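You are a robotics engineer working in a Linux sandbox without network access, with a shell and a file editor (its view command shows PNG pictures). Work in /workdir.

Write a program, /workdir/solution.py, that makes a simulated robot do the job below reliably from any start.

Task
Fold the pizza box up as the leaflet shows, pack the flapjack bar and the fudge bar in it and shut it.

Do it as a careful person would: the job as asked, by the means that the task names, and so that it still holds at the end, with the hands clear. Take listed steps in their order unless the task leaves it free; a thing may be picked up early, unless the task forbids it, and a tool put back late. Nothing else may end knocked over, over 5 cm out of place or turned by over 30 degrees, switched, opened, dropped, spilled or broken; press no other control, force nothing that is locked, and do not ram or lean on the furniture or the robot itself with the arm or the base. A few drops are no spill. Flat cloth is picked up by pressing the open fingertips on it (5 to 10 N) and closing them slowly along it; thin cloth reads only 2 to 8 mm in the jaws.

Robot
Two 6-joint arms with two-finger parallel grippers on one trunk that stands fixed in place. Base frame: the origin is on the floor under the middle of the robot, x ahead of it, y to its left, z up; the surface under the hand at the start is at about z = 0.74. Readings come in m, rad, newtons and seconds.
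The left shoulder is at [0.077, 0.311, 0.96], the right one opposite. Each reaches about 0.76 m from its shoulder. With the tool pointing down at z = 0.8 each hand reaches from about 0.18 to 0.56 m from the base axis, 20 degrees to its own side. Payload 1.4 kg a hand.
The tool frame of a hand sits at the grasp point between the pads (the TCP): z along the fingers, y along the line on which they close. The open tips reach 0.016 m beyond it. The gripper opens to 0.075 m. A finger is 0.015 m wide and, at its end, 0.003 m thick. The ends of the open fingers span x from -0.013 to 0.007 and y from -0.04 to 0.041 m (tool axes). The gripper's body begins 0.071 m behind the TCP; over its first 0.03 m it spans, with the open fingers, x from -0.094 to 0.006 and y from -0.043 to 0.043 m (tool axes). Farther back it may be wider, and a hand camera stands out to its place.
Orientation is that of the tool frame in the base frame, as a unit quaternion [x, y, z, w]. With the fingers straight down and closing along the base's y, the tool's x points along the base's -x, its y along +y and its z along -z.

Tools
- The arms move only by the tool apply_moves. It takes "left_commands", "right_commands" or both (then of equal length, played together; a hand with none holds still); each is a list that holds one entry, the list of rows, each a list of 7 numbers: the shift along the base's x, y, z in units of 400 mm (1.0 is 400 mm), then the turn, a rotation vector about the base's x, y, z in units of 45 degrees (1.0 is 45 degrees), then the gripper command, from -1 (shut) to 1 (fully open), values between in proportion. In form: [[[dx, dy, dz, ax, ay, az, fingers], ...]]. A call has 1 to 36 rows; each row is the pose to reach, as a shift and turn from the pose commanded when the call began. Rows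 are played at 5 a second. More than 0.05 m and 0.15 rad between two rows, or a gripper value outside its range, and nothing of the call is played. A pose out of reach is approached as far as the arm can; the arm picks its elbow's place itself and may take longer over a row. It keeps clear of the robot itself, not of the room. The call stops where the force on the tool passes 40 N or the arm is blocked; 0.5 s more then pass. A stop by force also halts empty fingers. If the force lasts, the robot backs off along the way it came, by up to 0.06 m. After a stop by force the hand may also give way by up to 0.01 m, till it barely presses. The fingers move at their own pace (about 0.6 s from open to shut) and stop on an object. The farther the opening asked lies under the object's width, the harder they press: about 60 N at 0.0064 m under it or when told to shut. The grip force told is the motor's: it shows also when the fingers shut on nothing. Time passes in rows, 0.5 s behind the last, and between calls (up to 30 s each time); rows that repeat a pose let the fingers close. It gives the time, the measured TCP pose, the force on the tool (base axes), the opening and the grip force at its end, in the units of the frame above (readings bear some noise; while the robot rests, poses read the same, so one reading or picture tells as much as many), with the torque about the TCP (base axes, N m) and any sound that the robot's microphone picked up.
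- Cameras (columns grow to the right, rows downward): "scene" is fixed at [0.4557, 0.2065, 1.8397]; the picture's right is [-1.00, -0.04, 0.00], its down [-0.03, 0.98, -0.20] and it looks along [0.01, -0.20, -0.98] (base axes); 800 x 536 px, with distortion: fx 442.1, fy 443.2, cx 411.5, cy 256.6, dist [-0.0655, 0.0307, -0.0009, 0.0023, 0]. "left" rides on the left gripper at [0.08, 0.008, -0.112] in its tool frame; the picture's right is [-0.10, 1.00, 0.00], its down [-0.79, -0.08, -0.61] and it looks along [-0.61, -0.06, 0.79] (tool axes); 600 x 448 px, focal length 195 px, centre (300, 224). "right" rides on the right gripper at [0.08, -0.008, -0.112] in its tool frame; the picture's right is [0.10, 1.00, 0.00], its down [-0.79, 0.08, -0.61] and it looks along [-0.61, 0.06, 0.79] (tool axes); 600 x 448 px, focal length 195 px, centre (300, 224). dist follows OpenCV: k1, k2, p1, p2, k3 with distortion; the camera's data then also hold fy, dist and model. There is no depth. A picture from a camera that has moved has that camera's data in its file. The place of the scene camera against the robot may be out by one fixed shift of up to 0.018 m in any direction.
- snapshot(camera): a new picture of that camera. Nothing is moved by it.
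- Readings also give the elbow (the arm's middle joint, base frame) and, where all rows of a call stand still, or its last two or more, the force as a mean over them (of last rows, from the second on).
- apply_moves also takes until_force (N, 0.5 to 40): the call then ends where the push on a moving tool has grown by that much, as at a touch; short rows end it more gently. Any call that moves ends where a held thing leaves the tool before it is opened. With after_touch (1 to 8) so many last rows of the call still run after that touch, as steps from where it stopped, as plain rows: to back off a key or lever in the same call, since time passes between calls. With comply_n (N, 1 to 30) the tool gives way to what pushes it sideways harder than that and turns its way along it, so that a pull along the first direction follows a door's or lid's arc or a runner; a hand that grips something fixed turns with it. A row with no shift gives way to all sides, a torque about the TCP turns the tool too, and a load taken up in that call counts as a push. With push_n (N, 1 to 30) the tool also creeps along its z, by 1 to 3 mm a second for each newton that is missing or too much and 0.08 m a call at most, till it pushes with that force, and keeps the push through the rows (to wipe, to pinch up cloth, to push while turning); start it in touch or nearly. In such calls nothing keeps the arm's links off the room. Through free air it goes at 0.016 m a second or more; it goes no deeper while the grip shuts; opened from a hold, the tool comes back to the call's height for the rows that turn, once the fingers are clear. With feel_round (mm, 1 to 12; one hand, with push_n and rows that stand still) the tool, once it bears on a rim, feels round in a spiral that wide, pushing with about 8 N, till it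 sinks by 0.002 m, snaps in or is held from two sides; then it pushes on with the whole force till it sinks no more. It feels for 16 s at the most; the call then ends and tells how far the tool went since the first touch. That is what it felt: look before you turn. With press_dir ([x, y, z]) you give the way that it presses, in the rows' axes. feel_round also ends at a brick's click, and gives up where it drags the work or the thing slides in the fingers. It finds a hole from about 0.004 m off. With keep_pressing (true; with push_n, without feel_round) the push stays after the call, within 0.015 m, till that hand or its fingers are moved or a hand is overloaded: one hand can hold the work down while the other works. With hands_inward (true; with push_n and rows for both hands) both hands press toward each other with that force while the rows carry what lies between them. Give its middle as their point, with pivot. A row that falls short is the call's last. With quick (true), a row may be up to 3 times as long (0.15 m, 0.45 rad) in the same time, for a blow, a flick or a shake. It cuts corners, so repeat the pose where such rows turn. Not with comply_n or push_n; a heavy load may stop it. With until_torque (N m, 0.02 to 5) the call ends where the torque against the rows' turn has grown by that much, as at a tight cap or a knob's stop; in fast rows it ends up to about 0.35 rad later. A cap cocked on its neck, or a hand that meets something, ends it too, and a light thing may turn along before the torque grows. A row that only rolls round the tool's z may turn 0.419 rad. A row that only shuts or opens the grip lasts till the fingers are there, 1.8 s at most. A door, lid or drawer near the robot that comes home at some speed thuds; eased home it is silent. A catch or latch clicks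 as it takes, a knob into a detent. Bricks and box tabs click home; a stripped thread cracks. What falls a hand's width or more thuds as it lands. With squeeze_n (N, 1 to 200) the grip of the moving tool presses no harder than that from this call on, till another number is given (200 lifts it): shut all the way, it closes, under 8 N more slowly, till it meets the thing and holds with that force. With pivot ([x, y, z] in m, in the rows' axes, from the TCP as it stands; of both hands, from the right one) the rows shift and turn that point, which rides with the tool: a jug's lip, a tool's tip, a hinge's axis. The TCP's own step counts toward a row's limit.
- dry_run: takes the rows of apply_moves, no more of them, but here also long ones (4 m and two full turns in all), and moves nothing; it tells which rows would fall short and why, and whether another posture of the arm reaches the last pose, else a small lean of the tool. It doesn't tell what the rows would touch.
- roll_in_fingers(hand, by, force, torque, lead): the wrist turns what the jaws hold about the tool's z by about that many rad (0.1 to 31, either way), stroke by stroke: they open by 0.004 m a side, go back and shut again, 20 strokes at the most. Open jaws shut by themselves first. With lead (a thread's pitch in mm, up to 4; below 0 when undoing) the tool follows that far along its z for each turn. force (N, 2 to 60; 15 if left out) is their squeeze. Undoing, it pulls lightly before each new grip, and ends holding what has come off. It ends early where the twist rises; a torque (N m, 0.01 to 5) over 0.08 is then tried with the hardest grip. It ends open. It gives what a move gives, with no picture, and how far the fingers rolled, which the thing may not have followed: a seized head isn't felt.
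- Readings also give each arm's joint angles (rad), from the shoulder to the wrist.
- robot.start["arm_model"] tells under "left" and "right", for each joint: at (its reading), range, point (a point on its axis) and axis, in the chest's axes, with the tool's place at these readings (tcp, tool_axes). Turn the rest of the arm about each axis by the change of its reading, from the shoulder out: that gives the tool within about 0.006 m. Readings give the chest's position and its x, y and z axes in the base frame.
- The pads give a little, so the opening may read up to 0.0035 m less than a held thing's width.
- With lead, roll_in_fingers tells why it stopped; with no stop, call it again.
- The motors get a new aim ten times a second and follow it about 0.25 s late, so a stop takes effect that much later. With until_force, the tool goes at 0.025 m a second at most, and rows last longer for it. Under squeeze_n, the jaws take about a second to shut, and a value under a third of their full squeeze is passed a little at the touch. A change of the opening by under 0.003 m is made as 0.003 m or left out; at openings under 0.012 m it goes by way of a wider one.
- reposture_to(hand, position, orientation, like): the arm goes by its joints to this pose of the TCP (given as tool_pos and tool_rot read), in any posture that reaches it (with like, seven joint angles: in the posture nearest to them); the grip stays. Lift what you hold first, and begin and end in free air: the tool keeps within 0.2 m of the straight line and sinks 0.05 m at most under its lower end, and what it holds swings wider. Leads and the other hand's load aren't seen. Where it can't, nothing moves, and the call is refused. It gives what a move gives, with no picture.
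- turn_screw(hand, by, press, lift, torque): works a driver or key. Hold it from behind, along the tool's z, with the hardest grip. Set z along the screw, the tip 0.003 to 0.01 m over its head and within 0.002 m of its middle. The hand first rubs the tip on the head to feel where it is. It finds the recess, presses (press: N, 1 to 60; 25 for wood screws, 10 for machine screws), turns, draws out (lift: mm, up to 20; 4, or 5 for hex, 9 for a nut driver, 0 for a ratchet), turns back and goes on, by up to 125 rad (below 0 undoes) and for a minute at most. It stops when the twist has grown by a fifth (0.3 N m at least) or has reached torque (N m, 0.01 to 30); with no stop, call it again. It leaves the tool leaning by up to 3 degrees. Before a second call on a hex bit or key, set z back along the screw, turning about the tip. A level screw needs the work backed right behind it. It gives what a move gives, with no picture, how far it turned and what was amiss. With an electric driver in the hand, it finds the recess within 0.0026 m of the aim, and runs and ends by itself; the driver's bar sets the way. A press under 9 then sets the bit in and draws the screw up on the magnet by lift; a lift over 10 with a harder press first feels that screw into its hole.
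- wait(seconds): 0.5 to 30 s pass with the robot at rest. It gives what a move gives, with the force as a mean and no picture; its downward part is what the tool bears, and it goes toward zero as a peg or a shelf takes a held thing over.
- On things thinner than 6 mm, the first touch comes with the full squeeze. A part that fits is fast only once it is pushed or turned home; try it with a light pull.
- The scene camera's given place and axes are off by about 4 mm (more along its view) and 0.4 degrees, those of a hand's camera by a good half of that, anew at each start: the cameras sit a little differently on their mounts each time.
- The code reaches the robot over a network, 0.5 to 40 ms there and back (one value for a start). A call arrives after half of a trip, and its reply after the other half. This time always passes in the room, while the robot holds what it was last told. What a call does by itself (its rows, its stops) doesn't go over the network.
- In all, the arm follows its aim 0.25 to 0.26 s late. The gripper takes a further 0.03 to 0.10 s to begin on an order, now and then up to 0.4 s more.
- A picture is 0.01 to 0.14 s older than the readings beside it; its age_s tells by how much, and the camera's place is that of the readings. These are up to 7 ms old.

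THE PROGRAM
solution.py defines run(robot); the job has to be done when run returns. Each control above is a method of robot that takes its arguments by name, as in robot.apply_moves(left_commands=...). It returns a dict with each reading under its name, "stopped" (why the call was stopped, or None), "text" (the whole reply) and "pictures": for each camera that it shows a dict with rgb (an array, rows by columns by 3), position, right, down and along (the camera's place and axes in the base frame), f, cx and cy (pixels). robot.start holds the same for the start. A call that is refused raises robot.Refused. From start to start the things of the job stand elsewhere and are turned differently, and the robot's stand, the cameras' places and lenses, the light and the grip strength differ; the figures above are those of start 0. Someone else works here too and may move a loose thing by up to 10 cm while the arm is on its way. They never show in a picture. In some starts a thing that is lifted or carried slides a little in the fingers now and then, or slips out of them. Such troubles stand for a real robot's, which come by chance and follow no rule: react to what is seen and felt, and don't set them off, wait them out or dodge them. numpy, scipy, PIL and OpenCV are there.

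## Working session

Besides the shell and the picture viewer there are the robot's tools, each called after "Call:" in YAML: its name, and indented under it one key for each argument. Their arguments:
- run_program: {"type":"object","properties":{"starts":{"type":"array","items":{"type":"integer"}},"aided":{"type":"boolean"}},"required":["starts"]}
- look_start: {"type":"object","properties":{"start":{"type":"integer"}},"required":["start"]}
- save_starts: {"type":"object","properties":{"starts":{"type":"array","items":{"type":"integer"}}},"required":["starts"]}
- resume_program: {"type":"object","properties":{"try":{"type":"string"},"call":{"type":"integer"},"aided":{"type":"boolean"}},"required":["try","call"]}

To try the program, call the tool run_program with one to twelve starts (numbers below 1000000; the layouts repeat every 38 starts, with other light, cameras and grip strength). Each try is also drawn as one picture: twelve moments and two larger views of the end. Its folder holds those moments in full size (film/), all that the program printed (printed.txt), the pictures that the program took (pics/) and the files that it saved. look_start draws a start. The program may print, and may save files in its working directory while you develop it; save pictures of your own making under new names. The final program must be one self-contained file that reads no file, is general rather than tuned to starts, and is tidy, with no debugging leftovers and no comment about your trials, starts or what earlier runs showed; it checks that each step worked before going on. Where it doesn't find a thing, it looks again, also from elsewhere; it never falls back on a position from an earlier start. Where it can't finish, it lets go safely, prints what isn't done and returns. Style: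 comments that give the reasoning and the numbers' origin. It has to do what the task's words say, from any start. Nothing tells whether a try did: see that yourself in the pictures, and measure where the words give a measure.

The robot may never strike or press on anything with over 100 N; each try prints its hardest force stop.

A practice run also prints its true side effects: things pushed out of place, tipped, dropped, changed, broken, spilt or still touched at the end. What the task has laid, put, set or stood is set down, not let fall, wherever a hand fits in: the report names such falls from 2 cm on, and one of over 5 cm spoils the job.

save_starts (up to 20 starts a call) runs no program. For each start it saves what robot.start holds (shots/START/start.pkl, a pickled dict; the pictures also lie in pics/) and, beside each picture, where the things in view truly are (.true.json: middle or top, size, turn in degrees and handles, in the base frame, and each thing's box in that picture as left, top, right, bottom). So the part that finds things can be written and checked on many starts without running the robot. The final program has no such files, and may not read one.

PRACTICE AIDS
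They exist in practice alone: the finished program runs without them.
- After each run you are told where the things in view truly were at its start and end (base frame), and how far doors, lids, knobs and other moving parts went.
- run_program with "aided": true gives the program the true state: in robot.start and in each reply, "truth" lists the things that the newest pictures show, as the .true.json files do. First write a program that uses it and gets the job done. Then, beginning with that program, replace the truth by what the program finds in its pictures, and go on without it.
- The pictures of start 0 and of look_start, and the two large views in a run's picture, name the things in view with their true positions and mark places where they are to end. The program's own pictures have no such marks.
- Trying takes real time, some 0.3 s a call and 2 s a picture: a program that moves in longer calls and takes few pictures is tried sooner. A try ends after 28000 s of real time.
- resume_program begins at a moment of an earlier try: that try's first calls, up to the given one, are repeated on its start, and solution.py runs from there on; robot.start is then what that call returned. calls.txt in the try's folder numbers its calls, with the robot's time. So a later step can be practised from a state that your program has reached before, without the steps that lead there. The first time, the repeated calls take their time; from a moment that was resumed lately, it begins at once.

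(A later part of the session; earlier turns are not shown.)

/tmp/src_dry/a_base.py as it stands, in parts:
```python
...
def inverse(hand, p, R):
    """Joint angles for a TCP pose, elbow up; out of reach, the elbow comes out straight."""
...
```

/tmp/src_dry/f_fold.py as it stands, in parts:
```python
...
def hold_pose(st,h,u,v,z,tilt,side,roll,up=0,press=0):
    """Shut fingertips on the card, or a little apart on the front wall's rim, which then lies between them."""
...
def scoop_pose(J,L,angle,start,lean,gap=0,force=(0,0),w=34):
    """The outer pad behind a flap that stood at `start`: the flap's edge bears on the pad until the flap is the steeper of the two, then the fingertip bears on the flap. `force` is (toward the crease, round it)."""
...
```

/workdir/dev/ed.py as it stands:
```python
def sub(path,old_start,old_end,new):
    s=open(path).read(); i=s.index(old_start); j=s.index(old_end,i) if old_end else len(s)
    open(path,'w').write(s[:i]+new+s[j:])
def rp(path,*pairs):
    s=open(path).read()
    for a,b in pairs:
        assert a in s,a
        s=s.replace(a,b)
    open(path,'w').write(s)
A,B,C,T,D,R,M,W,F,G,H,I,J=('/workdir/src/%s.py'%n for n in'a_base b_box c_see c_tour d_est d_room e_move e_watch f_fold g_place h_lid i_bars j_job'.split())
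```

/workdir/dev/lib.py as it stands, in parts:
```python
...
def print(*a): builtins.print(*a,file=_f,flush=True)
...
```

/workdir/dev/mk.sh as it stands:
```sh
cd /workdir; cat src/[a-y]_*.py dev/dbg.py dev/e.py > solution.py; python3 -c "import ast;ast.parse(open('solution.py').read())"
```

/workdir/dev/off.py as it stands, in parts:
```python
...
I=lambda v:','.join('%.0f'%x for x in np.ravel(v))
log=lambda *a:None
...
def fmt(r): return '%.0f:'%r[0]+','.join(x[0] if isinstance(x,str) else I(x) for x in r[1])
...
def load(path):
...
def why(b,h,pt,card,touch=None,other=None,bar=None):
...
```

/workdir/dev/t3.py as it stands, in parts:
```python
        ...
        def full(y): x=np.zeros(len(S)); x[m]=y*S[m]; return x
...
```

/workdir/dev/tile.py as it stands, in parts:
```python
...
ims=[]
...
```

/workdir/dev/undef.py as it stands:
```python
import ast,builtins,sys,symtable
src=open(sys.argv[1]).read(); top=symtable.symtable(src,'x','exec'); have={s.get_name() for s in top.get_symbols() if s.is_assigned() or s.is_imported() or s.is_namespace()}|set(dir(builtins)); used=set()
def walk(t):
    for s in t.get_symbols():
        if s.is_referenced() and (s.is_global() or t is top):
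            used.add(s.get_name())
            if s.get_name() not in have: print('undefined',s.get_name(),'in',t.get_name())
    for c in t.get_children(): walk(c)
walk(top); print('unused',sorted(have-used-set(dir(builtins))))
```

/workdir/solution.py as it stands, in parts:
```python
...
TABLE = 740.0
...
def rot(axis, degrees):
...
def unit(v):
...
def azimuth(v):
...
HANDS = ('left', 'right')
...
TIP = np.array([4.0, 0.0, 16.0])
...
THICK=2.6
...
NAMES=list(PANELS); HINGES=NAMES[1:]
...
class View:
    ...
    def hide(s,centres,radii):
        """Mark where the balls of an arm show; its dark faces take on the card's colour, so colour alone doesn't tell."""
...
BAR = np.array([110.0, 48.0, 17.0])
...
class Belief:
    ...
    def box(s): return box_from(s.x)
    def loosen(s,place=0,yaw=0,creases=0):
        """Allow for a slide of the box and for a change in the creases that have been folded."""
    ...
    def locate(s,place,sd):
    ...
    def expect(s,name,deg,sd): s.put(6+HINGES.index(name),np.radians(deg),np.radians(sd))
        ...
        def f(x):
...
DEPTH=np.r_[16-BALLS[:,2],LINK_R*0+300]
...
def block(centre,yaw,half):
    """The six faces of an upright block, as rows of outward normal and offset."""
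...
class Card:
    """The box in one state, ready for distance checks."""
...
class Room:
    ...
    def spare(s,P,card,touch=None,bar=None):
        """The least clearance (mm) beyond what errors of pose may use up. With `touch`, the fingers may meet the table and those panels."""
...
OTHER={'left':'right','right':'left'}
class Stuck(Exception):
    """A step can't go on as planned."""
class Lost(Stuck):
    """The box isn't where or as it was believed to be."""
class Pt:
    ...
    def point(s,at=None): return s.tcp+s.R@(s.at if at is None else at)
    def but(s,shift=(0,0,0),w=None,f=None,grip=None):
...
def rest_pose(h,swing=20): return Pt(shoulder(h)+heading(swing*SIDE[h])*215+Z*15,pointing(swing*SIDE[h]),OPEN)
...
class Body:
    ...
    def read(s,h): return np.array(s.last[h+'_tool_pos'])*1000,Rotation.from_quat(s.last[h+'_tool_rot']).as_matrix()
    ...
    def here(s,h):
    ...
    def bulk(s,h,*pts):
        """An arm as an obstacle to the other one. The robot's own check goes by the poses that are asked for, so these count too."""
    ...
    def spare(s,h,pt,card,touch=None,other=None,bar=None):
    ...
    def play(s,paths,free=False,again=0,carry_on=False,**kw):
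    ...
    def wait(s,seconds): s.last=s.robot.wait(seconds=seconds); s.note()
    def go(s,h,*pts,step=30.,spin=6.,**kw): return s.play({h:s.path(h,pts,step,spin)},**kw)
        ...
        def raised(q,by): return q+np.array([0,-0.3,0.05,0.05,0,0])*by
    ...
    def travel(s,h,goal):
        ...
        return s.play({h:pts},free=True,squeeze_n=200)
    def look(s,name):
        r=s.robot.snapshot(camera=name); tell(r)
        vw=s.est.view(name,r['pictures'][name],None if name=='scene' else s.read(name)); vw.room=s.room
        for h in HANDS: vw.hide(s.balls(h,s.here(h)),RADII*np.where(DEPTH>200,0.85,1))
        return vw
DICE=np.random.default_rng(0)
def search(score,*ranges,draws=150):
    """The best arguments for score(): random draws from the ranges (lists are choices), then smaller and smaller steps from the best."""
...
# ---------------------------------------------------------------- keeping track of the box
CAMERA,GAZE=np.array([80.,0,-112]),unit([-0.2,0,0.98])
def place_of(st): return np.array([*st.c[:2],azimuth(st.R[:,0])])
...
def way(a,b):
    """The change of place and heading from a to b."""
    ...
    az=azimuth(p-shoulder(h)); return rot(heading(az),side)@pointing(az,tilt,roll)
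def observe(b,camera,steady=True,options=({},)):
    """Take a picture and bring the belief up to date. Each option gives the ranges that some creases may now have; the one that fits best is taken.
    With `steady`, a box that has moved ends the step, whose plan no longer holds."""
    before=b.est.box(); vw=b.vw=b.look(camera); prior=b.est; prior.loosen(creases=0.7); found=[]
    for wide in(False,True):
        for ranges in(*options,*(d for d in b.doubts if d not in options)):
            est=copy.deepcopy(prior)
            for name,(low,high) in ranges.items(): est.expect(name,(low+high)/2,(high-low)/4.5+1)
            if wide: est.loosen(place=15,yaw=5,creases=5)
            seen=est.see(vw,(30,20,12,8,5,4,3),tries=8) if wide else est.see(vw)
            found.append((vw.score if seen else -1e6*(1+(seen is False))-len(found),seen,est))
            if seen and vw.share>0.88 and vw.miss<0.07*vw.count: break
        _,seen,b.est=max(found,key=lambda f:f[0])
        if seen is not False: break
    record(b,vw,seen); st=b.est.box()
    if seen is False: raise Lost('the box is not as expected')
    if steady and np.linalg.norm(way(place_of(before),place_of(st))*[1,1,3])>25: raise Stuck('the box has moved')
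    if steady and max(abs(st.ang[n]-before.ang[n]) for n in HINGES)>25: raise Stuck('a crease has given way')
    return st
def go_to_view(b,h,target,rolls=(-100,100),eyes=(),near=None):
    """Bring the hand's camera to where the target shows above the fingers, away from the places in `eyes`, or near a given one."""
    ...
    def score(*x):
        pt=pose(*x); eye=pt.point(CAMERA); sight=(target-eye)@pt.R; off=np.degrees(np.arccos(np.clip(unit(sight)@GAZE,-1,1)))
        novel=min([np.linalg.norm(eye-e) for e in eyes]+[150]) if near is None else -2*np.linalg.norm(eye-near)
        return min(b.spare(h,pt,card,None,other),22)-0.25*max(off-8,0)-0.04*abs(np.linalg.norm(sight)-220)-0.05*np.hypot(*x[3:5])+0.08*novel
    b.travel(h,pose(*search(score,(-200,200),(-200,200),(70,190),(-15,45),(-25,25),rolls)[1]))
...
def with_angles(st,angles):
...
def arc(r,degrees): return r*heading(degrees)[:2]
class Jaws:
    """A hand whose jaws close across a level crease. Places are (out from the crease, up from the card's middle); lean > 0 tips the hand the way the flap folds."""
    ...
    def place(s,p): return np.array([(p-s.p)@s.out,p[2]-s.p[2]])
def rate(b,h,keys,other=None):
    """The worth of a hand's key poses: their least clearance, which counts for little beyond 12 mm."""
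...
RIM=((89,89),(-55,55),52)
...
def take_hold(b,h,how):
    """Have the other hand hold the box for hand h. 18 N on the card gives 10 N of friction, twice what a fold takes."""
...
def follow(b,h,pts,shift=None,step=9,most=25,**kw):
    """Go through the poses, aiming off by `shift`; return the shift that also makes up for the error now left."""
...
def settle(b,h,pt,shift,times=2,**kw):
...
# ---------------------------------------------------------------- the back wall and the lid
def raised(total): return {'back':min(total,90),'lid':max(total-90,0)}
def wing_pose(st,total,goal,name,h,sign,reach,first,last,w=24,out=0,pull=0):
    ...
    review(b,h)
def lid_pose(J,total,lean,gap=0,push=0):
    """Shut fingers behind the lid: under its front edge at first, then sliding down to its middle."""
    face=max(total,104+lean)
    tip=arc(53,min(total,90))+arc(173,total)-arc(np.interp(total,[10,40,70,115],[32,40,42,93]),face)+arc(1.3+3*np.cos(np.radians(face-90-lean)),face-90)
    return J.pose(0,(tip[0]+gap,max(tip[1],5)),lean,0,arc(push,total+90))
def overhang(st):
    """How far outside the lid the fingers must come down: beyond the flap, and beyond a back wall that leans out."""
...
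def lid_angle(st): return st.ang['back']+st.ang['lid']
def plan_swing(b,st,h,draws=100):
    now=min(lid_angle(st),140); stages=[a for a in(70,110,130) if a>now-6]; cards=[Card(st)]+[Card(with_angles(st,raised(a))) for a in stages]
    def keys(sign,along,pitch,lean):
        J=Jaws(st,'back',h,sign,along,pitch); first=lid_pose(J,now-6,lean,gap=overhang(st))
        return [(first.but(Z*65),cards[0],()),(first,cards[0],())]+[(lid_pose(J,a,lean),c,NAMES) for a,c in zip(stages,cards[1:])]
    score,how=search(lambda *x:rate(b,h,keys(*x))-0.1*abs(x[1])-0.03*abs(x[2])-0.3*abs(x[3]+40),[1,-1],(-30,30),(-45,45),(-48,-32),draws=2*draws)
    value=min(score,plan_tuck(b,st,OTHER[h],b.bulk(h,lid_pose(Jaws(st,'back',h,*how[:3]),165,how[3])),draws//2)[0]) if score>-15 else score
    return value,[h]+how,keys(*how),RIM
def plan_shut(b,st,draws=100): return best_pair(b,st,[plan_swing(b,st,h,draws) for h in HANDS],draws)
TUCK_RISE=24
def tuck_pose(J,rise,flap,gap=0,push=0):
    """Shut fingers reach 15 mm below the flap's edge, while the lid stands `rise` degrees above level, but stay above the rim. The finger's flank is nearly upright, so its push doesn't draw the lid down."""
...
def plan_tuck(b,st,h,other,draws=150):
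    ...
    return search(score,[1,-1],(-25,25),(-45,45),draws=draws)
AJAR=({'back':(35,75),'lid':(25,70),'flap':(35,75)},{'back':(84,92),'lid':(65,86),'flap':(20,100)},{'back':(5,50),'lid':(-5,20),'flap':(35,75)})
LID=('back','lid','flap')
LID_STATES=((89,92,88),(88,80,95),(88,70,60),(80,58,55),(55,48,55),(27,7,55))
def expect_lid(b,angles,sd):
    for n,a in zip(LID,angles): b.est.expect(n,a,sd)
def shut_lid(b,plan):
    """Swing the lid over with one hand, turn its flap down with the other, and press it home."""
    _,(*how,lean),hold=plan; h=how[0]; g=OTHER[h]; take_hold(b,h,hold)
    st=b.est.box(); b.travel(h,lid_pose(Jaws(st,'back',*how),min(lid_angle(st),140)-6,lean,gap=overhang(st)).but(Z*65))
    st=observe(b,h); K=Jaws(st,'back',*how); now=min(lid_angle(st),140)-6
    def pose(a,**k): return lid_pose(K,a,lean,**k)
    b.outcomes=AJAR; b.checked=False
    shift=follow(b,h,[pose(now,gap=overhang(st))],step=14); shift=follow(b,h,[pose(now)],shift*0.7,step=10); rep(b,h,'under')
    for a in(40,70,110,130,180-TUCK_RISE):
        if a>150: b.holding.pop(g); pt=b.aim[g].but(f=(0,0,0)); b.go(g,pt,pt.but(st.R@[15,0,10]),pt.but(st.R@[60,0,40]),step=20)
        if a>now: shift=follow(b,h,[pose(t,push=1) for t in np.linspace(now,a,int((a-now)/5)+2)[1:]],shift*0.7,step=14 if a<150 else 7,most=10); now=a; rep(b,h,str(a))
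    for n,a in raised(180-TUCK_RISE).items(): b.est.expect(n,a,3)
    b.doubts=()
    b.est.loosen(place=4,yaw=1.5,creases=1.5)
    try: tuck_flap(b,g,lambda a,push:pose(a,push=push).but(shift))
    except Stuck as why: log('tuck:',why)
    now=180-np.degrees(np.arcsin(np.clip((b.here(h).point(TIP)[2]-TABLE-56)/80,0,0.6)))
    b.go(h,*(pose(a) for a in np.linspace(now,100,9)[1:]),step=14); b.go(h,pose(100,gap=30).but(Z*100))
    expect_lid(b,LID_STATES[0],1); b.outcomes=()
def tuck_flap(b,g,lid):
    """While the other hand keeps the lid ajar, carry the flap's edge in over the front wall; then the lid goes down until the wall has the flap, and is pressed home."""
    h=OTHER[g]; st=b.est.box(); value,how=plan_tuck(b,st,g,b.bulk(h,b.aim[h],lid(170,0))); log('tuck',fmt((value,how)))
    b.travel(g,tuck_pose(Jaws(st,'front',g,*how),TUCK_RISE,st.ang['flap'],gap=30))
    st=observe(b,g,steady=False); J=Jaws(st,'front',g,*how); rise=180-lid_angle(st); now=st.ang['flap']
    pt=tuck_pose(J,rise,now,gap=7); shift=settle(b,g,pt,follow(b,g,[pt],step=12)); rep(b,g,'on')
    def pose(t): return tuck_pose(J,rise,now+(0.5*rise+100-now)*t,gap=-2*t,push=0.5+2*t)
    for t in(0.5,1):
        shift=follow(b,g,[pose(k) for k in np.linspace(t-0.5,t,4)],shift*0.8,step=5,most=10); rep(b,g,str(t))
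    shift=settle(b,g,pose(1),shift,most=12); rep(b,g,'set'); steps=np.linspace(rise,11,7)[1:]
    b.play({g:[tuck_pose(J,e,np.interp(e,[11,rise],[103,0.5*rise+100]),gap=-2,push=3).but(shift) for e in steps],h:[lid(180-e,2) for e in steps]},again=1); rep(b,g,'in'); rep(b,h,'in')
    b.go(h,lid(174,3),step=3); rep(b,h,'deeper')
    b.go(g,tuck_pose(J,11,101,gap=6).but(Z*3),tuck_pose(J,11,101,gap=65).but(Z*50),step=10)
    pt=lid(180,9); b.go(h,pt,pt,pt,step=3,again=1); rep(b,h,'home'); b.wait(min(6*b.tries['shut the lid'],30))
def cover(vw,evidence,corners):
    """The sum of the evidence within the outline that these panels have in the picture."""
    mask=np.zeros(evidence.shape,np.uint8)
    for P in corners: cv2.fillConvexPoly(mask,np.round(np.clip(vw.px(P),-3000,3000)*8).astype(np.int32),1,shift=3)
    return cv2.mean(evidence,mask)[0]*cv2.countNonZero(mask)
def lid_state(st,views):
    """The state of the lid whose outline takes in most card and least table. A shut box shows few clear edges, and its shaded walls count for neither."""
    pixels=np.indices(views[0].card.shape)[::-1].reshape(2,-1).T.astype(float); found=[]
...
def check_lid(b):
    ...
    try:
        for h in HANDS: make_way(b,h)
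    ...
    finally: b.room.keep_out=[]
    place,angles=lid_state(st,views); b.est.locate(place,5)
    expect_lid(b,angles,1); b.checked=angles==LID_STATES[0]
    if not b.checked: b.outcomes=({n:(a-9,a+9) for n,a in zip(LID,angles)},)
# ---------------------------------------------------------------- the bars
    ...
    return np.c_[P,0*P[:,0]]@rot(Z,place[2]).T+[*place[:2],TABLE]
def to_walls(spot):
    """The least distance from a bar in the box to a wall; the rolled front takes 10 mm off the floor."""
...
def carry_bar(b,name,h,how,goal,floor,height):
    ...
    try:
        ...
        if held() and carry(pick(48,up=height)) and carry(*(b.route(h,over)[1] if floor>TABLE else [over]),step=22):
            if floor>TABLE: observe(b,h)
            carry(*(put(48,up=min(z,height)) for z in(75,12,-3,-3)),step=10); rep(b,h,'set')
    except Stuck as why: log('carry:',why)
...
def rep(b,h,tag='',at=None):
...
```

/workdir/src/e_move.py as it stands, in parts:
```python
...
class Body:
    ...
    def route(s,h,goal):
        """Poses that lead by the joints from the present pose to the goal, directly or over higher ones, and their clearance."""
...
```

View /workdir/view/a.jpg

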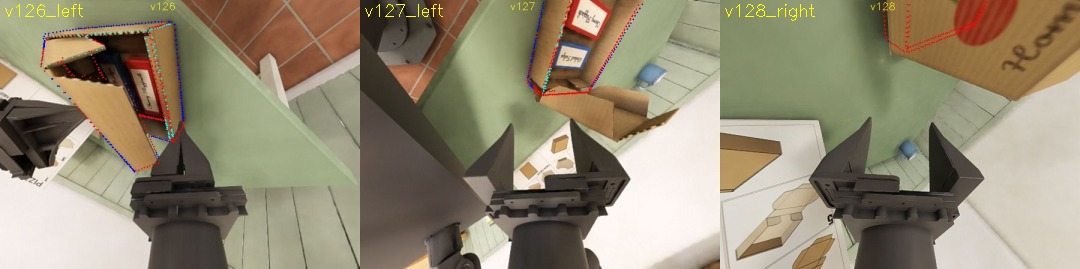

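```bash
cd /workdir && cp -r src dev/src_081 && python3 - <<'EOF'
exec(open('/workdir/dev/ed.py').read())
rp(W,("CAMERA,GAZE=np.array([80.,0,-112]),unit([-0.2,0,0.98])","CAMERA,GAZES=np.array([80.,0,-112]),np.array([unit(v) for v in([-0.2,0,0.98],[-0.33,0.4,0.87],[-0.33,-0.4,0.87])])"),
 ("np.clip(unit(sight)@GAZE,-1,1)","min((GAZES[:1 if near is None else 3]@unit(sight)).max(),1)"),
 ("-0.25*max(off-8,0)-","-0.25*max(off-8,0)-0.5*max(off-16,0)*(near is not None)-"),
 ("def observe(b,camera,steady=True,options=({},)):","def observe(b,camera,steady=True,options=({},),held=()):"),
 ("vw=b.vw=b.look(camera); prior=b.est;","vw=b.vw=b.look(camera,held); prior=b.est;"))
rp(M,("    def look(s,name):\n","    def look(s,name,held=()):\n"),
 ("RADII*np.where(DEPTH>200,0.85,1))\n        return vw","RADII*np.where(DEPTH>200,0.85,1))\n        if len(held): vw.hide(held,np.full(len(held),13))\n        return vw"))
rp(I,("            if floor>TABLE: observe(b,h)\n","""            if floor>TABLE: observe(b,h,held=bar_points(goal())+Z*(height+THICK)+b.here(h).tcp-over.tcp)
"""),
 ("def to_walls(spot):",'''def bar_points(place):
    """Points 12 mm apart through the middle of a bar that lies on the table."""
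    P=np.array([(u,v,BAR[2]/2) for u in np.linspace(-48,48,9) for v in(-18,-6,6,18)])
    return P@rot(Z,place[2]).T+[*place[:2],TABLE]
def to_walls(spot):'''))
rp(H,("def raised(total): return {'back':min(total,90),'lid':max(total-90,0)}","def raised(total,fold=0): return {'back':min(total-fold,90),'lid':max(total-90,fold)}"))
sub(H,"def lid_pose(","def overhang(",'''def lid_fold(st):
    """The angle of the lid's own crease if an earlier go has creased it, else 0."""
    return st.ang['lid']*(st.ang['lid']>20)
def lid_pose(J,fold,total,lean,gap=0,push=0):
    """Shut fingers behind the lid: under its front edge at first, then sliding down to its middle.
    Once the lid's crease has been folded it gives before the back wall rises, so the fingers push next to it until the wall is upright."""
    face=max(total,104+lean); inset=np.interp(total,*(([70,100,min(90+fold,146),156],[42,155,155,93]) if fold else ([10,40,70,115],[32,40,42,93])))
    tip=arc(53,raised(total,fold)['back'])+arc(173,total)-arc(inset,face)+arc(1.3+3*np.cos(np.radians(face-90-lean)),face-90)
    return J.pose(0,(tip[0]+gap,max(tip[1],5)),lean,0,arc(push,total+90))
''')
sub(H,"def plan_swing(","def plan_shut(",'''def plan_swing(b,st,h,draws=100):
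    now,fold=min(lid_angle(st),140),lid_fold(st); stages=[a for a in(70,110,130) if a>now-6]; cards=[Card(st)]+[Card(with_angles(st,raised(a,fold))) for a in stages]
    def keys(sign,along,pitch,lean):
        J=Jaws(st,'back',h,sign,along,pitch); first=lid_pose(J,fold,now-6,lean,gap=overhang(st))
        return [(first.but(Z*over_lid(st,first)),cards[0],()),(first,cards[0],())]+[(lid_pose(J,fold,a,lean),c,NAMES) for a,c in zip(stages,cards[1:])]
    score,how=search(lambda *x:rate(b,h,keys(*x))-0.1*abs(x[1])-0.03*abs(x[2])-0.3*abs(x[3]+40),[1,-1],(-30,30),(-45,45),(-48,-32),draws=2*draws)
    value=min(score,plan_tuck(b,st,OTHER[h],b.bulk(h,lid_pose(Jaws(st,'back',h,*how[:3]),fold,165,how[3])),draws//2)[0]) if score>-15 else score
    return value,[h]+how,keys(*how),RIM
'''.replace("Z*over_lid(st,first)","Z*65"))
sub(H,"def shut_lid(","def cover(",'''def shut_lid(b,plan):
    """Swing the lid over with one hand, turn its flap down with the other, and press it home."""
    _,(*how,lean),hold=plan; h=how[0]; g=OTHER[h]; take_hold(b,h,hold)
    st=b.est.box(); b.travel(h,lid_pose(Jaws(st,'back',*how),lid_fold(st),min(lid_angle(st),140)-6,lean,gap=overhang(st)).but(Z*65))
    st=observe(b,h); K=Jaws(st,'back',*how); now=min(lid_angle(st),140)-6; fold=lid_fold(st)
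    def pose(a,**k): return lid_pose(K,fold,a,lean,**k)
    b.outcomes=b.doubts=AJAR; b.checked=False
    shift=follow(b,h,[pose(now,gap=overhang(st))],step=14); shift=follow(b,h,[pose(now)],shift*0.7,step=10); rep(b,h,'under')
    for a in(40,70,110,130-fold/6,180-TUCK_RISE):
        if a>150: b.holding.pop(g); pt=b.aim[g].but(f=(0,0,0)); b.go(g,pt,pt.but(st.R@[15,0,10]),pt.but(st.R@[60,0,40]),step=20)
        if a>now: shift=follow(b,h,[pose(t,push=1) for t in np.linspace(now,a,int((a-now)/5)+2)[1:]],shift*0.7,step=14 if a<150 else 7,most=10); now=a; rep(b,h,str(a))
    for n,a in raised(180-TUCK_RISE).items(): b.est.expect(n,a,3)
    b.doubts=(); b.est.loosen(place=4,yaw=1.5,creases=1.5)
    try: tuck_flap(b,g,lambda a,push:pose(a,push=push).but(shift))
    finally:
        b.go(h,*(lid_pose(K,0,a,lean) for a in np.linspace(180-lid_rise(b,h),100,9)[1:]),step=14); b.go(h,lid_pose(K,0,100,lean,gap=30).but(Z*100))
        expect_lid(b,SPRUNG,8); b.doubts=AJAR
    expect_lid(b,LID_STATES[0],1); b.outcomes=()
def lid_rise(b,h):
    """How far the lid stands above level, from the height of the fingers that lie on it 80 mm from its crease."""
    return np.degrees(np.arcsin(np.clip((b.here(h).point(TIP)[2]-TABLE-56)/80,0,0.6)))
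def tuck_flap(b,g,lid):
    """While the other hand keeps the lid ajar, carry the flap's edge in over the front wall; then the lid goes down until the wall has the flap, and is pressed home."""
    h=OTHER[g]; st=b.est.box(); value,how=plan_tuck(b,st,g,b.bulk(h,b.aim[h],lid(170,0))); log('tuck',fmt((value,how)))
    b.travel(g,tuck_pose(Jaws(st,'front',g,*how),TUCK_RISE,st.ang['flap'],gap=30))
    st=observe(b,g,steady=False); J=Jaws(st,'front',g,*how); rise=180-lid_angle(st); now=st.ang['flap']
    pt=tuck_pose(J,rise,now,gap=7); shift=settle(b,g,pt,follow(b,g,[pt],step=12)); rep(b,g,'on')
    def pose(t): return tuck_pose(J,rise,now+(0.7*rise+98-now)*t,gap=-2*t,push=0.5+2*t)
    for t in(0.5,1):
        shift=follow(b,g,[pose(k) for k in np.linspace(t-0.5,t,4)],shift*0.8,step=5,most=10); rep(b,g,str(t))
    shift=settle(b,g,pose(1),shift,most=12); rep(b,g,'set'); steps=np.linspace(rise,11,7)[1:]
    b.play({g:[tuck_pose(J,e,0.7*e+98,gap=-2,push=3).but(shift) for e in steps],h:[lid(180-e,2+k) for k,e in enumerate(steps)]},again=1); rep(b,g,'in'); rep(b,h,'in')
    for push in(8,13,18,23):
        b.go(h,*[lid(173,push)]*3,step=3,again=1); rep(b,h,'deeper%d %.0f'%(push,lid_rise(b,h)))
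        if lid_rise(b,h)<11: break
    entered=lid_rise(b,h)<13
    b.go(g,tuck_pose(J,11,101,gap=6).but(Z*3),tuck_pose(J,11,101,gap=65).but(Z*50),step=10,again=1)
    if not entered: raise Stuck('the flap does not go in')
    pt=lid(180,9); b.go(h,pt,pt,pt,step=3,again=1); rep(b,h,'home'); b.wait(min(6*b.tries['shut the lid'],30))
''')
rp(H,("{'back':(5,50),'lid':(-5,20),'flap':(35,75)})","{'back':(5,50),'lid':(-5,20),'flap':(35,75)},{'back':(10,40),'lid':(20,55),'flap':(35,75)})"),
 ("LID_STATES=((89,92,88),(88,80,95),(88,70,60),(80,58,55),(55,48,55),(27,7,55))","SPRUNG=(55,48,55)\nLID_STATES=((89,92,88),(88,80,95),(88,70,60),(80,58,55),SPRUNG,(27,40,55),(27,7,55))"),
 ("    place,angles=lid_state(st,views); b.est.locate(place,5)\n","    place,angles=lid_state(st,views); b.est.locate(place,5)\n    if abs(way(place_of(st),place)[:2]).max()>22: b.outcomes=(dict(zip(LID,((a-4,a+4) for a in LID_STATES[0]))),*AJAR); raise Lost('the box has moved')\n"))
EOF
cat > dev/t40.py <<'EOF'
exec(open('/workdir/dev/off.py').read())
for run in('081_start22/ck_38','081_start1/ck_%d'%max(int(f.split('_')[-1][:-4]) for f in glob.glob('/workdir/runs/081_start1/ck_*'))):
    b=load(run); st=b.est.box(); b.room.keep_out=[block(st.c-10*st.R[:,0],azimuth(st.R[:,0]),[115,88,205])]
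    b.aim={h:rest_pose(h) for h in HANDS}
    def tr(h,pt):
        eye=pt.point(CAMERA); s=unit((st.c+st.R@[20,0,50]-eye)@pt.R); print(h,I((eye-st.c)@st.R),np.round(s,2),np.degrees(np.arccos((GAZES@s).max())),b.spare(h,pt,Card(st)))
    b.travel=tr
    for u,v in((0,220),(-230,0)):
        eye=st.c+st.R@[u,v,210]; h='left' if eye[1]>100 else 'right'; go_to_view(b,h,st.c+st.R@[20,0,50],near=eye)
EOF
python3 dev/t40.py; sh dev/mk.sh; python3 dev/undef.py solution.py; python3 dev/call.py 081_start22:37 081_start22:39; cat dev/call.py
```

```text
left -2,265,240 [-0.3 -0.3  0.9] 4.606192251422196 22.30871686493281
right -238,80,254 [-0.1 -0.5  0.9] 15.48224208225671 21.93380300781318
right 6,207,248 [-0.2 -0.5  0.8] 6.010395946401507 22.887558921664688
right -191,19,262 [0.2 0.2 1. ] 27.370773683328846 23.33226461962002
unused ['I1', 'box_state', 'finger', 'only', 'run']
081_start22:37 1400.0 ['592', '593']
081_start22:39 1499.6 ['632', '633']
import sys
for a in sys.argv[1:]:
    run,n=a.split(':'); t=[float(l.split()[1]) for l in open(f'/workdir/runs/{run}/out.txt') if l.startswith('@%s '%n)][0]
    print(a,t,[l.split()[0] for l in open(f'/workdir/runs/{run}/calls.txt') if l.split()[0].isdigit() and abs(float(l.split()[1])-t)<0.11])
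```

```bash
cd /workdir && cat dev/sum.sh; for s in 1 13 22; do grep -B7 -A3 "no clear way" runs/081_start$s/out.txt | cut -c1-150; echo; done; grep -h "OOR" runs/081_start*/out.txt | cut -c1-170
```

```text
# brief: steps, troubles, wrong estimates
for d in runs/$1*; do echo == $d; grep -E '^#|STUCK|FAIL|GIVE|only|^shift|^slide|^draw|refind|TILT[5-9]|TILT[1-9][0-9]|blocked|OOR|click|seek' $d/out.txt | sed -E -e 's/ hold .* t/ t/' -e 's/ cpu.*//' -e 's/^(#[^:]*):([lr]),[^ ]*/\1\2/' -e "s/.*(left|right) OOR.*(other arm|body|posture|joint [0-9]).*/OOR \1 \2/" -e 's/^(shift .* -> [^ ]*) .*/\1/' -e 's/.*heard: (.*).\]/\1/' | uniq -c | sed -E 's/^ *1 //; s/^ *([0-9]+) /\1x /' | cut -c1-${2:-80} | tr '\n' ';' | sed 's/  */ /g'; echo; tail -1 $d/printed.txt; done
  v105r  0.86/166 wing-=32 B478,42,60 
    d30 145,46,20 r -246,-51,-3 e 1,1,1 F -2,2,26 w10/0 | wing-=153
  v106r  0.84/157 wing-=85 
@30 1199.9
#crease wing+ 14:l,-1,-210,0,-13 hold -166,-45,0,8,19,29 t1200 cpu202
  v107r  0.93/150  
    hold r -171,-43,1 e -5,3,-2 F 1,1,19 w0/43 | 
STUCK no clear way for the left arm
@31 1211.7
#crease wing+ 13:l,-1,-216,0,-11 hold -213,-34,0,-1,18,26 t1212 cpu205
  v108r  0.82/131  

  v91r  0.87/162  
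    d29 145,46,20 r -243,-54,-2 e 1,-1,3 F -2,1,22 w13/0 | wing-=148
  v92r  0.82/126 wing-=85 
@28 978.4
#crease wing+ 11:l,-1,-219,0,-10 hold -177,-49,0,11,21,47 t978 cpu194
  v93r  0.93/108  
    hold r -181,-48,1 e -5,0,-2 F -2,3,23 w0/38 | 
STUCK no clear way for the left arm
@29 989.5
#crease wing+ 12:l,-1,-213,1,-11 hold -262,-34,0,5,24,38 t990 cpu198
  v94r  0.91/118  

  v104r  0.82/129 wing-=32 B481,42,61 
    d30 145,46,20 r -214,-53,-5 e 1,-1,-1 F -1,2,23 w11/0 | wing-=148
  v105r  0.74/132 wing-=82 
@29 1157.0
#crease wing+ 14:l,-1,-225,0,-13 hold -241,-47,0,-5,11,44 t1157 cpu274
  v106r  0.91/128  
    hold r -245,-44,-1 e -3,4,-4 F 2,-2,16 w0/40 | 
STUCK no clear way for the left arm
@30 1168.2
#crease wing+ 14:l,-1,-220,1,-12 hold -243,-42,0,-8,12,40 t1168 cpu277
  v107r  0.88/124  

   !!  ["right OOR: row 27 (row 27: the arm can't take that pose from this posture; short by 0.019 m and 0.035 rad)"]
   !!  ["right OOR: row 1 (row 1: the arm can't take that pose from this posture; short by 0.035 m and 0.07 rad)"]
   !!  ["right OOR: row 2 (row 2: the arm can't take that pose from this posture; short by 0.032 m and 0.07 rad)"]
   !!  ["right OOR: row 1 (row 1: the arm can't take that pose from this posture; short by 0.02 m and 0.052 rad)"]
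   !!  ['right OOR: row 3 (row 3: the arm would meet the other arm; short by 0.006 m and 0.0 rad)']
   !!  ['left OOR: row 9 (row 9: the arm would meet the other arm; short by 0.005 m and 0.0 rad)']
   !!  ['left OOR: row 9 (row 9: the arm would meet the other arm; short by 0.009 m and 0.0 rad)']
   !!  ['left OOR: row 1 (row 1: the arm would meet the other arm; short by 0.022 m and 0.0 rad)']
   !!  ['left OOR: row 3 (row 3: the arm would meet the other arm; short by 0.018 m and 0.017 rad)']
   !!  ['left OOR: row 1 (row 1: the arm would meet the other arm; short by 0.041 m and 0.035 rad)']
   !!  ['left OOR: row 10 (row 10: the arm would meet the other arm; short by 0.004 m and 0.052 rad)']
   !!  ['left OOR: row 1 (row 1: the arm would meet the other arm; short by 0.009 m and 0.122 rad)']
   !!  ['left OOR: row 1 (row 1: the arm would meet the other arm; short by 0.005 m and 0.07 rad)']
   !!  ['left OOR: row 1 (row 1: the arm would meet the other arm; short by 0.007 m and 0.07 rad)']
   !!  ['left OOR: row 10 (row 10: the arm would meet the other arm; short by 0.009 m and 0.0 rad)']
   !!  ['left OOR: row 1 (row 1: the arm would meet the other arm; short by 0.021 m and 0.0 rad)']
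   !!  ['left OOR: row 1 (row 1: the arm would meet the other arm; short by 0.033 m and 0.0 rad)']
   !!  ['left OOR: row 5 (row 5: the arm would meet the other arm; short by 0.007 m and 0.0 rad)']
   !!  ['left OOR: row 1 (row 1: the arm would meet the other arm; short by 0.015 m and 0.0 rad)']
   !!  ['left OOR: row 1 (row 1: the arm would meet the other arm; short by 0.022 m and 0.0 rad)']
   !!  ['right OOR: row 21 (row 21: the arm would meet the other arm; short by 0.025 m and 0.052 rad)']
   !!  ['right OOR: row 1 (row 1: the arm would meet the other arm; short by 0.027 m and 0.07 rad)']
   !!  ['right OOR: row 19 (row 19: the arm would meet the other arm; short by 0.025 m and 0.07 rad)']
   !!  ['right OOR: row 1 (row 1: the arm would meet the other arm; short by 0.028 m and 0.07 rad)']
```

```bash
cd /workdir && cat > dev/t41.py <<'EOF'
exec(open('/workdir/dev/off.py').read())
for run,how,hold in(('081_start1/ck_30',('left',-1,-210,0,-13),(-166,-45,0,8,19,29)),('081_start13/ck_28',('left',-1,-219,0,-10),(-177,-49,0,11,21,47)),('081_start22/ck_29',('left',-1,-225,0,-13),(-241,-47,0,-5,11,44))):
    b=load(run); st=b.est.box(); b.aim={'left':rest_pose('left'),'right':hold_pose(st,'right',*hold,press=18)}
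    now=st.ang['wing+']; goal=scoop_pose(Jaws(st,'wing+',*how[:4]),45.3,now,now,how[4],gap=9).but(Z*45)
    lack,pts=b.route('left',goal); print(run,I(place_of(st)),'lack',lack,len(pts)); other=b.bulk('right')
    print(np.round(inverse('left',goal.tcp,goal.R),2))
    for p in pts[::2]+pts[-1:]: print('  ',I(p.tcp),why(b,'left',p,Card(st),None,other))
EOF
python3 dev/t41.py | head -50
```

```text
081_start1/ck_30 480,42,60 lack -18.07293376151351 22
[ 1.1  0.8  1.4  0.8  1.7 -0.9]
   281,367,987 j4:16 elbow:97
   310,345,977 j4:24 elbow:103
   337,317,966 j4:31 elbow:108
   360,281,955 j4:39 chest:110
   378,240,942 j4:47 chest:109
   390,194,928 j4:54 chest:108
   394,143,913 j4:61 inner@2:102
   389,89,897 j4:69 other:80
   375,35,880 other:33 side+@2:64
   352,-19,863 other:-4 side+@2:45
   318,-70,845 other:9 wing+@2:39
   298,-95,835 other:10 wing+@2:28
081_start13/ck_28 456,72,66 lack -16.29737174151026 37
[ 1.2  0.8  1.3  0.9  1.7 -0.8]
   266,375,991 j4:7 elbow:99
   270,362,991 j4:7 elbow:99
   276,336,991 j4:7 elbow:99
   280,310,991 j4:7 elbow:99
   280,283,991 j4:7 elbow:99
   278,256,991 j4:7 elbow:98
   272,229,991 j4:7 elbow:98
   263,202,991 j4:7 elbow:98
   251,177,991 j4:7 elbow:97
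   235,152,991 j4:7 elbow:97
   217,129,991 j4:7 elbow:96
   195,109,991 j4:7 elbow:96
   193,81,984 j4:13 chest:97
   213,44,967 j4:24 other:68
   232,9,945 other:34 j4:35
   250,-24,919 other:7 j4:47
   266,-54,888 other:-2 j4:58
   282,-81,854 other:11 chest:40
   289,-93,835 other:14 wing+@2:28
   289,-93,835 other:14 wing+@2:28
081_start22/ck_29 483,39,61 lack -16.09878115489333 22
[ 1.2  0.8  1.2  0.9  1.7 -0.9]
   282,367,988 j4:9 elbow:105
   313,345,979 j4:15 chest:110
   342,316,970 j4:21 chest:110
   367,279,959 j4:28 chest:109
   387,236,947 j4:34 chest:109
   400,187,933 j4:40 chest:108
   404,133,918 j4:46 side+@2:106
   399,77,902 j4:53 side+@2:85
   384,20,884 other:41 j4:59
   358,-37,866 other:3 side+@2:48
   322,-91,846 other:5 wing+@2:36
   301,-116,836 other:17 wing+@2:28
```

```bash
cd /workdir && sh dev/sum.sh 081_start1 60 | head -3; grep -n "true side+" runs/081_start1/out.txt | head -3; awk '/^#true side\+/{c++} c>=1{print; if(++n>48) exit}' runs/081_start1/out.txt | cut -c1-140
```

```text
== runs/081_start1
#clear away the fudge 0 t30;#clear away the fudge 0 t52;#clear away the flapjack 0 t57;#clear away the flapjack 0 t90;#pinch side- 13r t95;#pinch side+ 10r t164;#crease side+ 12r t216;#crease side- 15r t254;turn bear+ only -3;shift 390,-152,66 -> 410,-50,90;#crease side+ 13l t342;#turn bear+ 5r t380;#turn bear- 10r t423;#turn fear+ 6l t451;#turn fear- 9l t494;#pinch inner 12l t518;#true side+ 13r t596;#turn fear- 14l t616;pinch inner only -1;shift 466,-97,92 -> 425,-80,82;#pinch inner 9l t678;#true side- 13r t714;#true side+ 15r t732;#true side- 13r t758;roll the front only -1;shift 441,-94,87 -> 410,-125,82;#roll the front 7l t826;4x OOR right posture;OOR right other arm;roll the front only 3;shift 415,-109,79 -> 395,-125,68;#roll the front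 11l t1002;click, click;pinch wing+ only -17;shift 394,-121,68 -> 485,40,60;#pinch wing+ 12r t1078;#pinch wing- 13r t1159;#crease wing+ 14l t1200;STUCK no clear way for the left arm;#crease wing+ 13l t1212;OOR left other arm;#crease wing- 13r t1239;pinch flap only -5;shift 478,43,60 -> 440,-5,90;#pinch flap 12r t1295;#raise the back 7r t1337;#pack the flapjack 0 t1383;#pack the fudge 0 t1419;#shut the lid 13r t1442;#check the lid 0 t1501;
The box is folded, packed and shut.
158:#true side+ 13:r,1,-9,1,-11 hold 101,1,0,23,-15,49 t596 cpu111
200:#true side+ 15:r,1,11,-2,-12 hold 118,0,0,6,-17,31 t732 cpu128
#true side+ 13:r,1,-9,1,-11 hold 101,1,0,23,-15,49 t596 cpu111
  v55l  0.75/181  ERR fear-:79~8
    hold l 98,5,0 e -10,9,-3 F 3,6,21 w0/40 | 
  v56r  0.90/167  
    at102 r -8,85,43 e 2,5,4 F -2,6,1 w35/1 | side+=92
    held r -8,84,44 e 6,2,5 F -1,6,0 w35/1 | 
  v57r  0.88/170 side+=83 
@17 615.8
#turn fear- 14:l,4,0,100,17,0,23 hold -125,-1,0,3,2,-30 t616 cpu118
  v58r  0.89/279  
    hold r -125,-1,2 e 2,-7,-1 F 0,-2,15 w0/42 | 
  v59l  0.83/141  
    at142 l 51,-65,25 e -4,-6,3 F 3,4,1 w0/43 | side-=77 fear-=148
    held l 52,-64,28 e -9,-3,-2 F 1,0,-2 w0/43 | fear-=145
  v60l  0.82/147 fear-=84 
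  v61l  0.95/138  
@18 657.0
pinch inner only -1
  places 1 best 10
shift 466,-97,92 -> 425,-80,82 4:s,r,1,-1,-2,0 side+ 1
  v62r  0.94/171  
    grasp r 3,87,37 e 4,-3,-1 F 0,1,1 w3/18 | 
    there r 39,127,38 e 5,-3,1 F 1,0,1 w3/18 | B429,-81,82 TILT1
  v63r  0.93/168  
@19 678.2
#pinch inner 9:l,1,-2,-19  t678 cpu122
  v64l  0.74/144  
    catch l 176,3,-6 e -1,4,-5 F 3,4,32 w62/13 | B430,-76,82
    d4 50,38,60 l 144,0,-1 e -2,1,2 F 2,-3,22 w47/12 | top=13 inner=38 side-=81 fear-=94
  v65l  0.64/122 top=4 inner=16 side-=83 fear-=84 B439,-86,86 ERR side-:76~2
    d12 70,41,61 l 136,11,-1 e 3,13,3 F -3,-7,18 w46/12 | top=11 inner=41 side+=82 side-=92 fear-=81 B440,-94,87
  v66l  0.68/130 top=4 inner=19 side+=80 side-=83 fear+=77 ERR side-:78~2 fear+:82~2
  v67l  0.78/80  ERR fear+:82~2
@20 714.4
#true side- 13:r,-1,-23,0,6 hold -7,34,0,19,-5,-48 t714 cpu125
  v68l  0.78/103  ERR fear+:82~2
    hold l -10,38,1 e -9,0,-1 F 0,3,19 w0/44 | 
  v69r  0.89/154  
    at102 r -24,-87,29 e -1,-7,-10 F -2,-4,-2 w34/1 | side-=92
    held r -24,-87,30 e 3,-10,-4 F 1,-6,-2 w34/1 | 
  v70r  0.90/146 side-=83 
@21 731.5
#true side+ 15:r,1,11,-2,-12 hold 118,0,0,6,-17,31 t732 cpu128
  v71l  0.82/190  
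    hold l 118,0,0 e -5,-2,-2 F -2,-2,18 w0/43 | 
  v72r  0.84/145  
    at102 r 11,86,41 e 0,6,1 F -1,5,1 w34/1 | side+=92
    held r 11,85,41 e 5,3,4 F -1,5,1 w34/2 | 
  v73r  0.81/135 side+=83 
```

```bash
cd /workdir && python3 - <<'EOF'
exec(open('/workdir/dev/ed.py').read())
rp(M,("        best=(-np.inf,None); ends=","        vias+=[[z+(a-z)*DICE.uniform(0,0.6)+DICE.normal(size=6)*[0.1,0.25,0.3,0.3,0.15,0.2]] for _ in range(60)]\n        best=(-np.inf,None); ends="),
 ("            if lack>=0: break\n        return best","            if lack>=0 or via is vias[10] and best[0]>-6: break\n        return best"))
EOF
python3 dev/t41.py | grep lack; echo "def run(robot): only(robot,['081'],3) if robot.start['time_s']>1 else work(Body(robot))" > dev/e.py; sh dev/mk.sh; python3 dev/undef.py solution.py
```

```text
081_start1/ck_30 480,42,60 lack 2.0000000000001137 22
081_start13/ck_28 456,72,66 lack 0.02811359455132134 26
081_start22/ck_29 483,39,61 lack 1.764302829089587 25
unused ['I1', 'box_state', 'finger', 'run']
```

Call:
resume_program:
  try: "081_start22"
  call: 633
  aided: true

```text
start 22: the program ran to its end; ended at 1595 s after 39 calls; force stops 1, the hardest at 40 N; side effects: none; picture: runs/082_start22/film.png
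truly, at the start (base frame, m): pizza box middle [0.326, -0.121, 0.741], turned 136.0 degrees; flapjack bar middle [0.581, -0.079, 0.748], turned 174.0 degrees; pizza box inside top [0.325, -0.122, 0.743], turned 136.0 degrees; fudge bar middle [0.506, 0.096, 0.748], turned -142.0 degrees; pizza box left back ear middle [0.326, -0.284, 0.741], turned to 0.0 degrees (shut 90.0, open 0.0); pizza box left side middle [0.408, -0.2, 0.741], turned to 0.0 degrees (shut 90.0, open 0.0); pizza box back wall middle [0.244, -0.206, 0.741], turned to -0.0 degrees (shut 90.0, open 0.0); pizza box left lid wing middle [0.237, -0.361, 0.741], turned to 0.0 degrees (shut 90.0, open 0.0); pizza box lid middle [0.166, -0.288, 0.741], turned to 0.0 degrees (shut 90.0, open 0.0); leaflet middle [0.489, -0.43, 0.873], turned -138.0 degrees; pizza box right back ear middle [0.163, -0.127, 0.741], turned to 0.0 degrees (shut 90.0, open 0.0); pizza box left front ear middle [0.489, -0.115, 0.741], turned to -0.0 degrees (shut 90.0, open 0.0); pizza box right side middle [0.245, -0.043, 0.741], turned to 0.0 degrees (shut 90.0, open 0.0); pizza box front wall middle [0.408, -0.036, 0.741], turned to -0.0 degrees (shut 90.0, open 0.0); pizza box wall top middle [0.429, -0.015, 0.741], turned to -0.0 degrees (shut 90.0, open 0.0); pizza box inner wall middle [0.45, 0.006, 0.741], turned to -0.0 degrees (shut 90.0, open 0.0)
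truly, at the end (base frame, m): leaflet middle [0.489, -0.43, 0.873], turned -138.0 degrees; pizza box wall top middle [0.466, 0.191, 0.795], turned to 81.4 degrees (shut 90.0, open 0.0); pizza box front wall middle [0.466, 0.195, 0.768], turned to 89.5 degrees (shut 90.0, open 0.0); pizza box inner wall middle [0.465, 0.187, 0.769], turned to 97.7 degrees (shut 90.0, open 0.0); pizza box lid flap middle [0.464, 0.183, 0.766], turned to 85.7 degrees (shut 90.0, open 0.0); pizza box right side middle [0.368, 0.115, 0.768], turned to 89.7 degrees (shut 90.0, open 0.0); pizza box right lid wing middle [0.372, 0.11, 0.77], turned to 90.0 degrees (shut 90.0, open 0.0); pizza box lid middle [0.453, 0.097, 0.791], turned to 94.2 degrees (shut 90.0, open 0.0)
truly, parts that move: pizza box left back ear turns from 90 (shut) to 0 (open) degrees: 0 at the start, -12.2 to 164 on the way, 90.2 at the end; pizza box left side turns from 90 (shut) to 0 (open) degrees: 0 at the start, 0 to 140.5 on the way, 89.7 at the end; pizza box back wall turns from 90 (shut) to 0 (open) degrees: -0 at the start, -0.6 to 90.6 on the way, 88 at the end; pizza box left lid wing turns from 90 (shut) to 0 (open) degrees: 0 at the start, 0 to 148.7 on the way, 88.1 at the end; pizza box lid turns from 90 (shut) to 0 (open) degrees: 0 at the start, -1.3 to 94.2 on the way, 94.2 at the end; pizza box right back ear turns from 90 (shut) to 0 (open) degrees: 0 at the start, -6.5 to 163.4 on the way, 90.3 at the end; pizza box left front ear turns from 90 (shut) to 0 (open) degrees: -0 at the start, -12.2 to 148.4 on the way, 89.6 at the end; pizza box right side turns from 90 (shut) to 0 (open) degrees: 0 at the start, 0 to 137.8 on the way, 89.7 at the end
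The box is folded, packed and shut.
```

```bash
cd /workdir; cut -c1-150 runs/082_start22/out.txt; python3 dev/tile.py view/a.jpg 3 0.6 $(ls runs/082_start22/v*.jpg | tail -3)
```

```text
resumed /workdir/runs/081_start22 39
@39 1499.6
#shut the lid 13:r,-1,0,0,-40 hold 89,-1,52,8,-20,16 t1500 cpu4
  v1l  0.83/197 front=90 top=82 inner=97 lid=53 flap=53 side+=89 side-=89 fear+=90 fear-=90 bear+=89 wing+=90 wing-=88 B447,76,82 ERR flap:57~4 bear+:
    hold l 92,3,54 e 3,4,-1 F 1,3,15 w3/2 | bear-=88
  v2r  0.78/68 back=53 
    under r -129,-1,58 e -1,0,0 F -2,4,1 w0/44 | 
    110 r -117,1,63 e 1,1,-1 F -2,2,0 w0/45 | back=55
    121.08176034898315 r -105,1,66 e -1,1,-1 F -4,7,1 w0/45 | back=64
    156 r -21,-1,84 e -3,0,-4 F -4,4,0 w0/45 | back=84 lid=64 B453,102,82
tuck 13:1,0,-10
  v3l  0.89/145  ERR bear+:95~3
    on l 105,0,114 e 1,0,0 F 0,5,-2 w0/44 | 
    0.5 l 81,1,93 e 1,1,-2 F 1,4,1 w0/44 | flap=70
    1 l 55,1,84 e -1,1,-3 F 3,-5,-1 w0/45 | back=86 lid=60 flap=112
    set l 55,1,87 e 0,1,0 F 2,4,-2 w0/44 | lid=58
    in l 70,0,62 e -7,4,-4 F 1,3,-2 w0/44 | back=90 lid=64 flap=105 bear-=90
    in r -40,1,73 e -7,1,0 F -5,0,10 w0/45 | 
    deeper8 11 r -38,1,71 e -5,0,3 F -6,2,13 w0/45 | flap=109
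    deeper13 0 r -38,0,57 e -6,-1,-11 F -4,1,12 w0/44 | back=87 lid=85
    home r -35,-1,49 e -3,-2,-9 F -2,1,9 w0/45 | back=90 lid=92 flap=89
@40 1559.6
#check the lid 0  t1560 cpu6
  v4l none 0.00/0 back=88 lid=94 flap=86 
-4,263,241
  v5r none 0.00/0  
-212,65,258
lid [('19016', '0,5,1'), ('17594', '0,4,1'), ('15586', '-1,6,2'), ('12280', '-6,13,6'), ('5424', '3,25,-7'), ('2330', '1,7,4'), ('1432', '10,9,7')]
```

View /workdir/view/a.jpg

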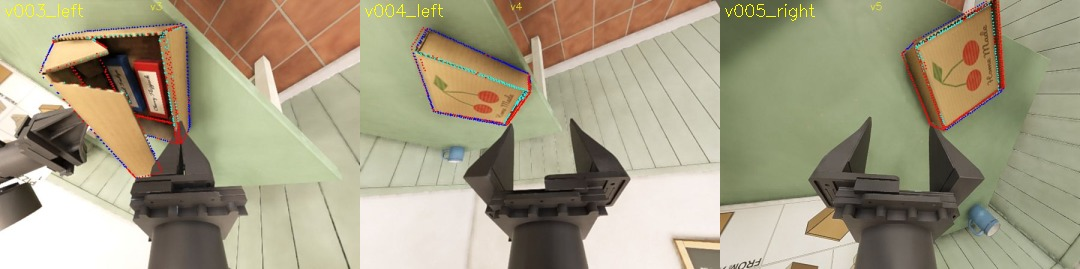

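```bash
cd /workdir && python3 - <<'EOF'
exec(open('/workdir/dev/ed.py').read())
sub(H,"def lid_rise(","def tuck_flap(",'''def lid_rise(b,h):
    """How far the lid stands above level, by the fingertips that lie on it."""
    st=b.est.box(); u,_,z=(b.here(h).point(TIP)-st.c)@st.R; return azimuth([u+91.6,z-56])
''')
rp(H,("rise=180-lid_angle(st); now=st.ang['flap']\n","rise=180-lid_angle(st); now=st.ang['flap']; error=np.clip(lid_rise(b,h)-rise,-8,2)\n"),
("rep(b,h,'deeper%d %.0f'%(push,lid_rise(b,h)))","rep(b,h,'deeper%d %.0f'%(push,lid_rise(b,h)-error))"),
("if lid_rise(b,h)<11: break","if lid_rise(b,h)-error<12: break"),("entered=lid_rise(b,h)<13","entered=lid_rise(b,h)-error<15"),
("np.linspace(180-lid_rise(b,h),100,9)","np.linspace(min(176-lid_rise(b,h),178),100,9)"))
EOF
echo > dev/e.py; sh dev/mk.sh; python3 dev/undef.py solution.py
```

```text
unused ['I1', 'box_state', 'finger', 'only', 'run']
```

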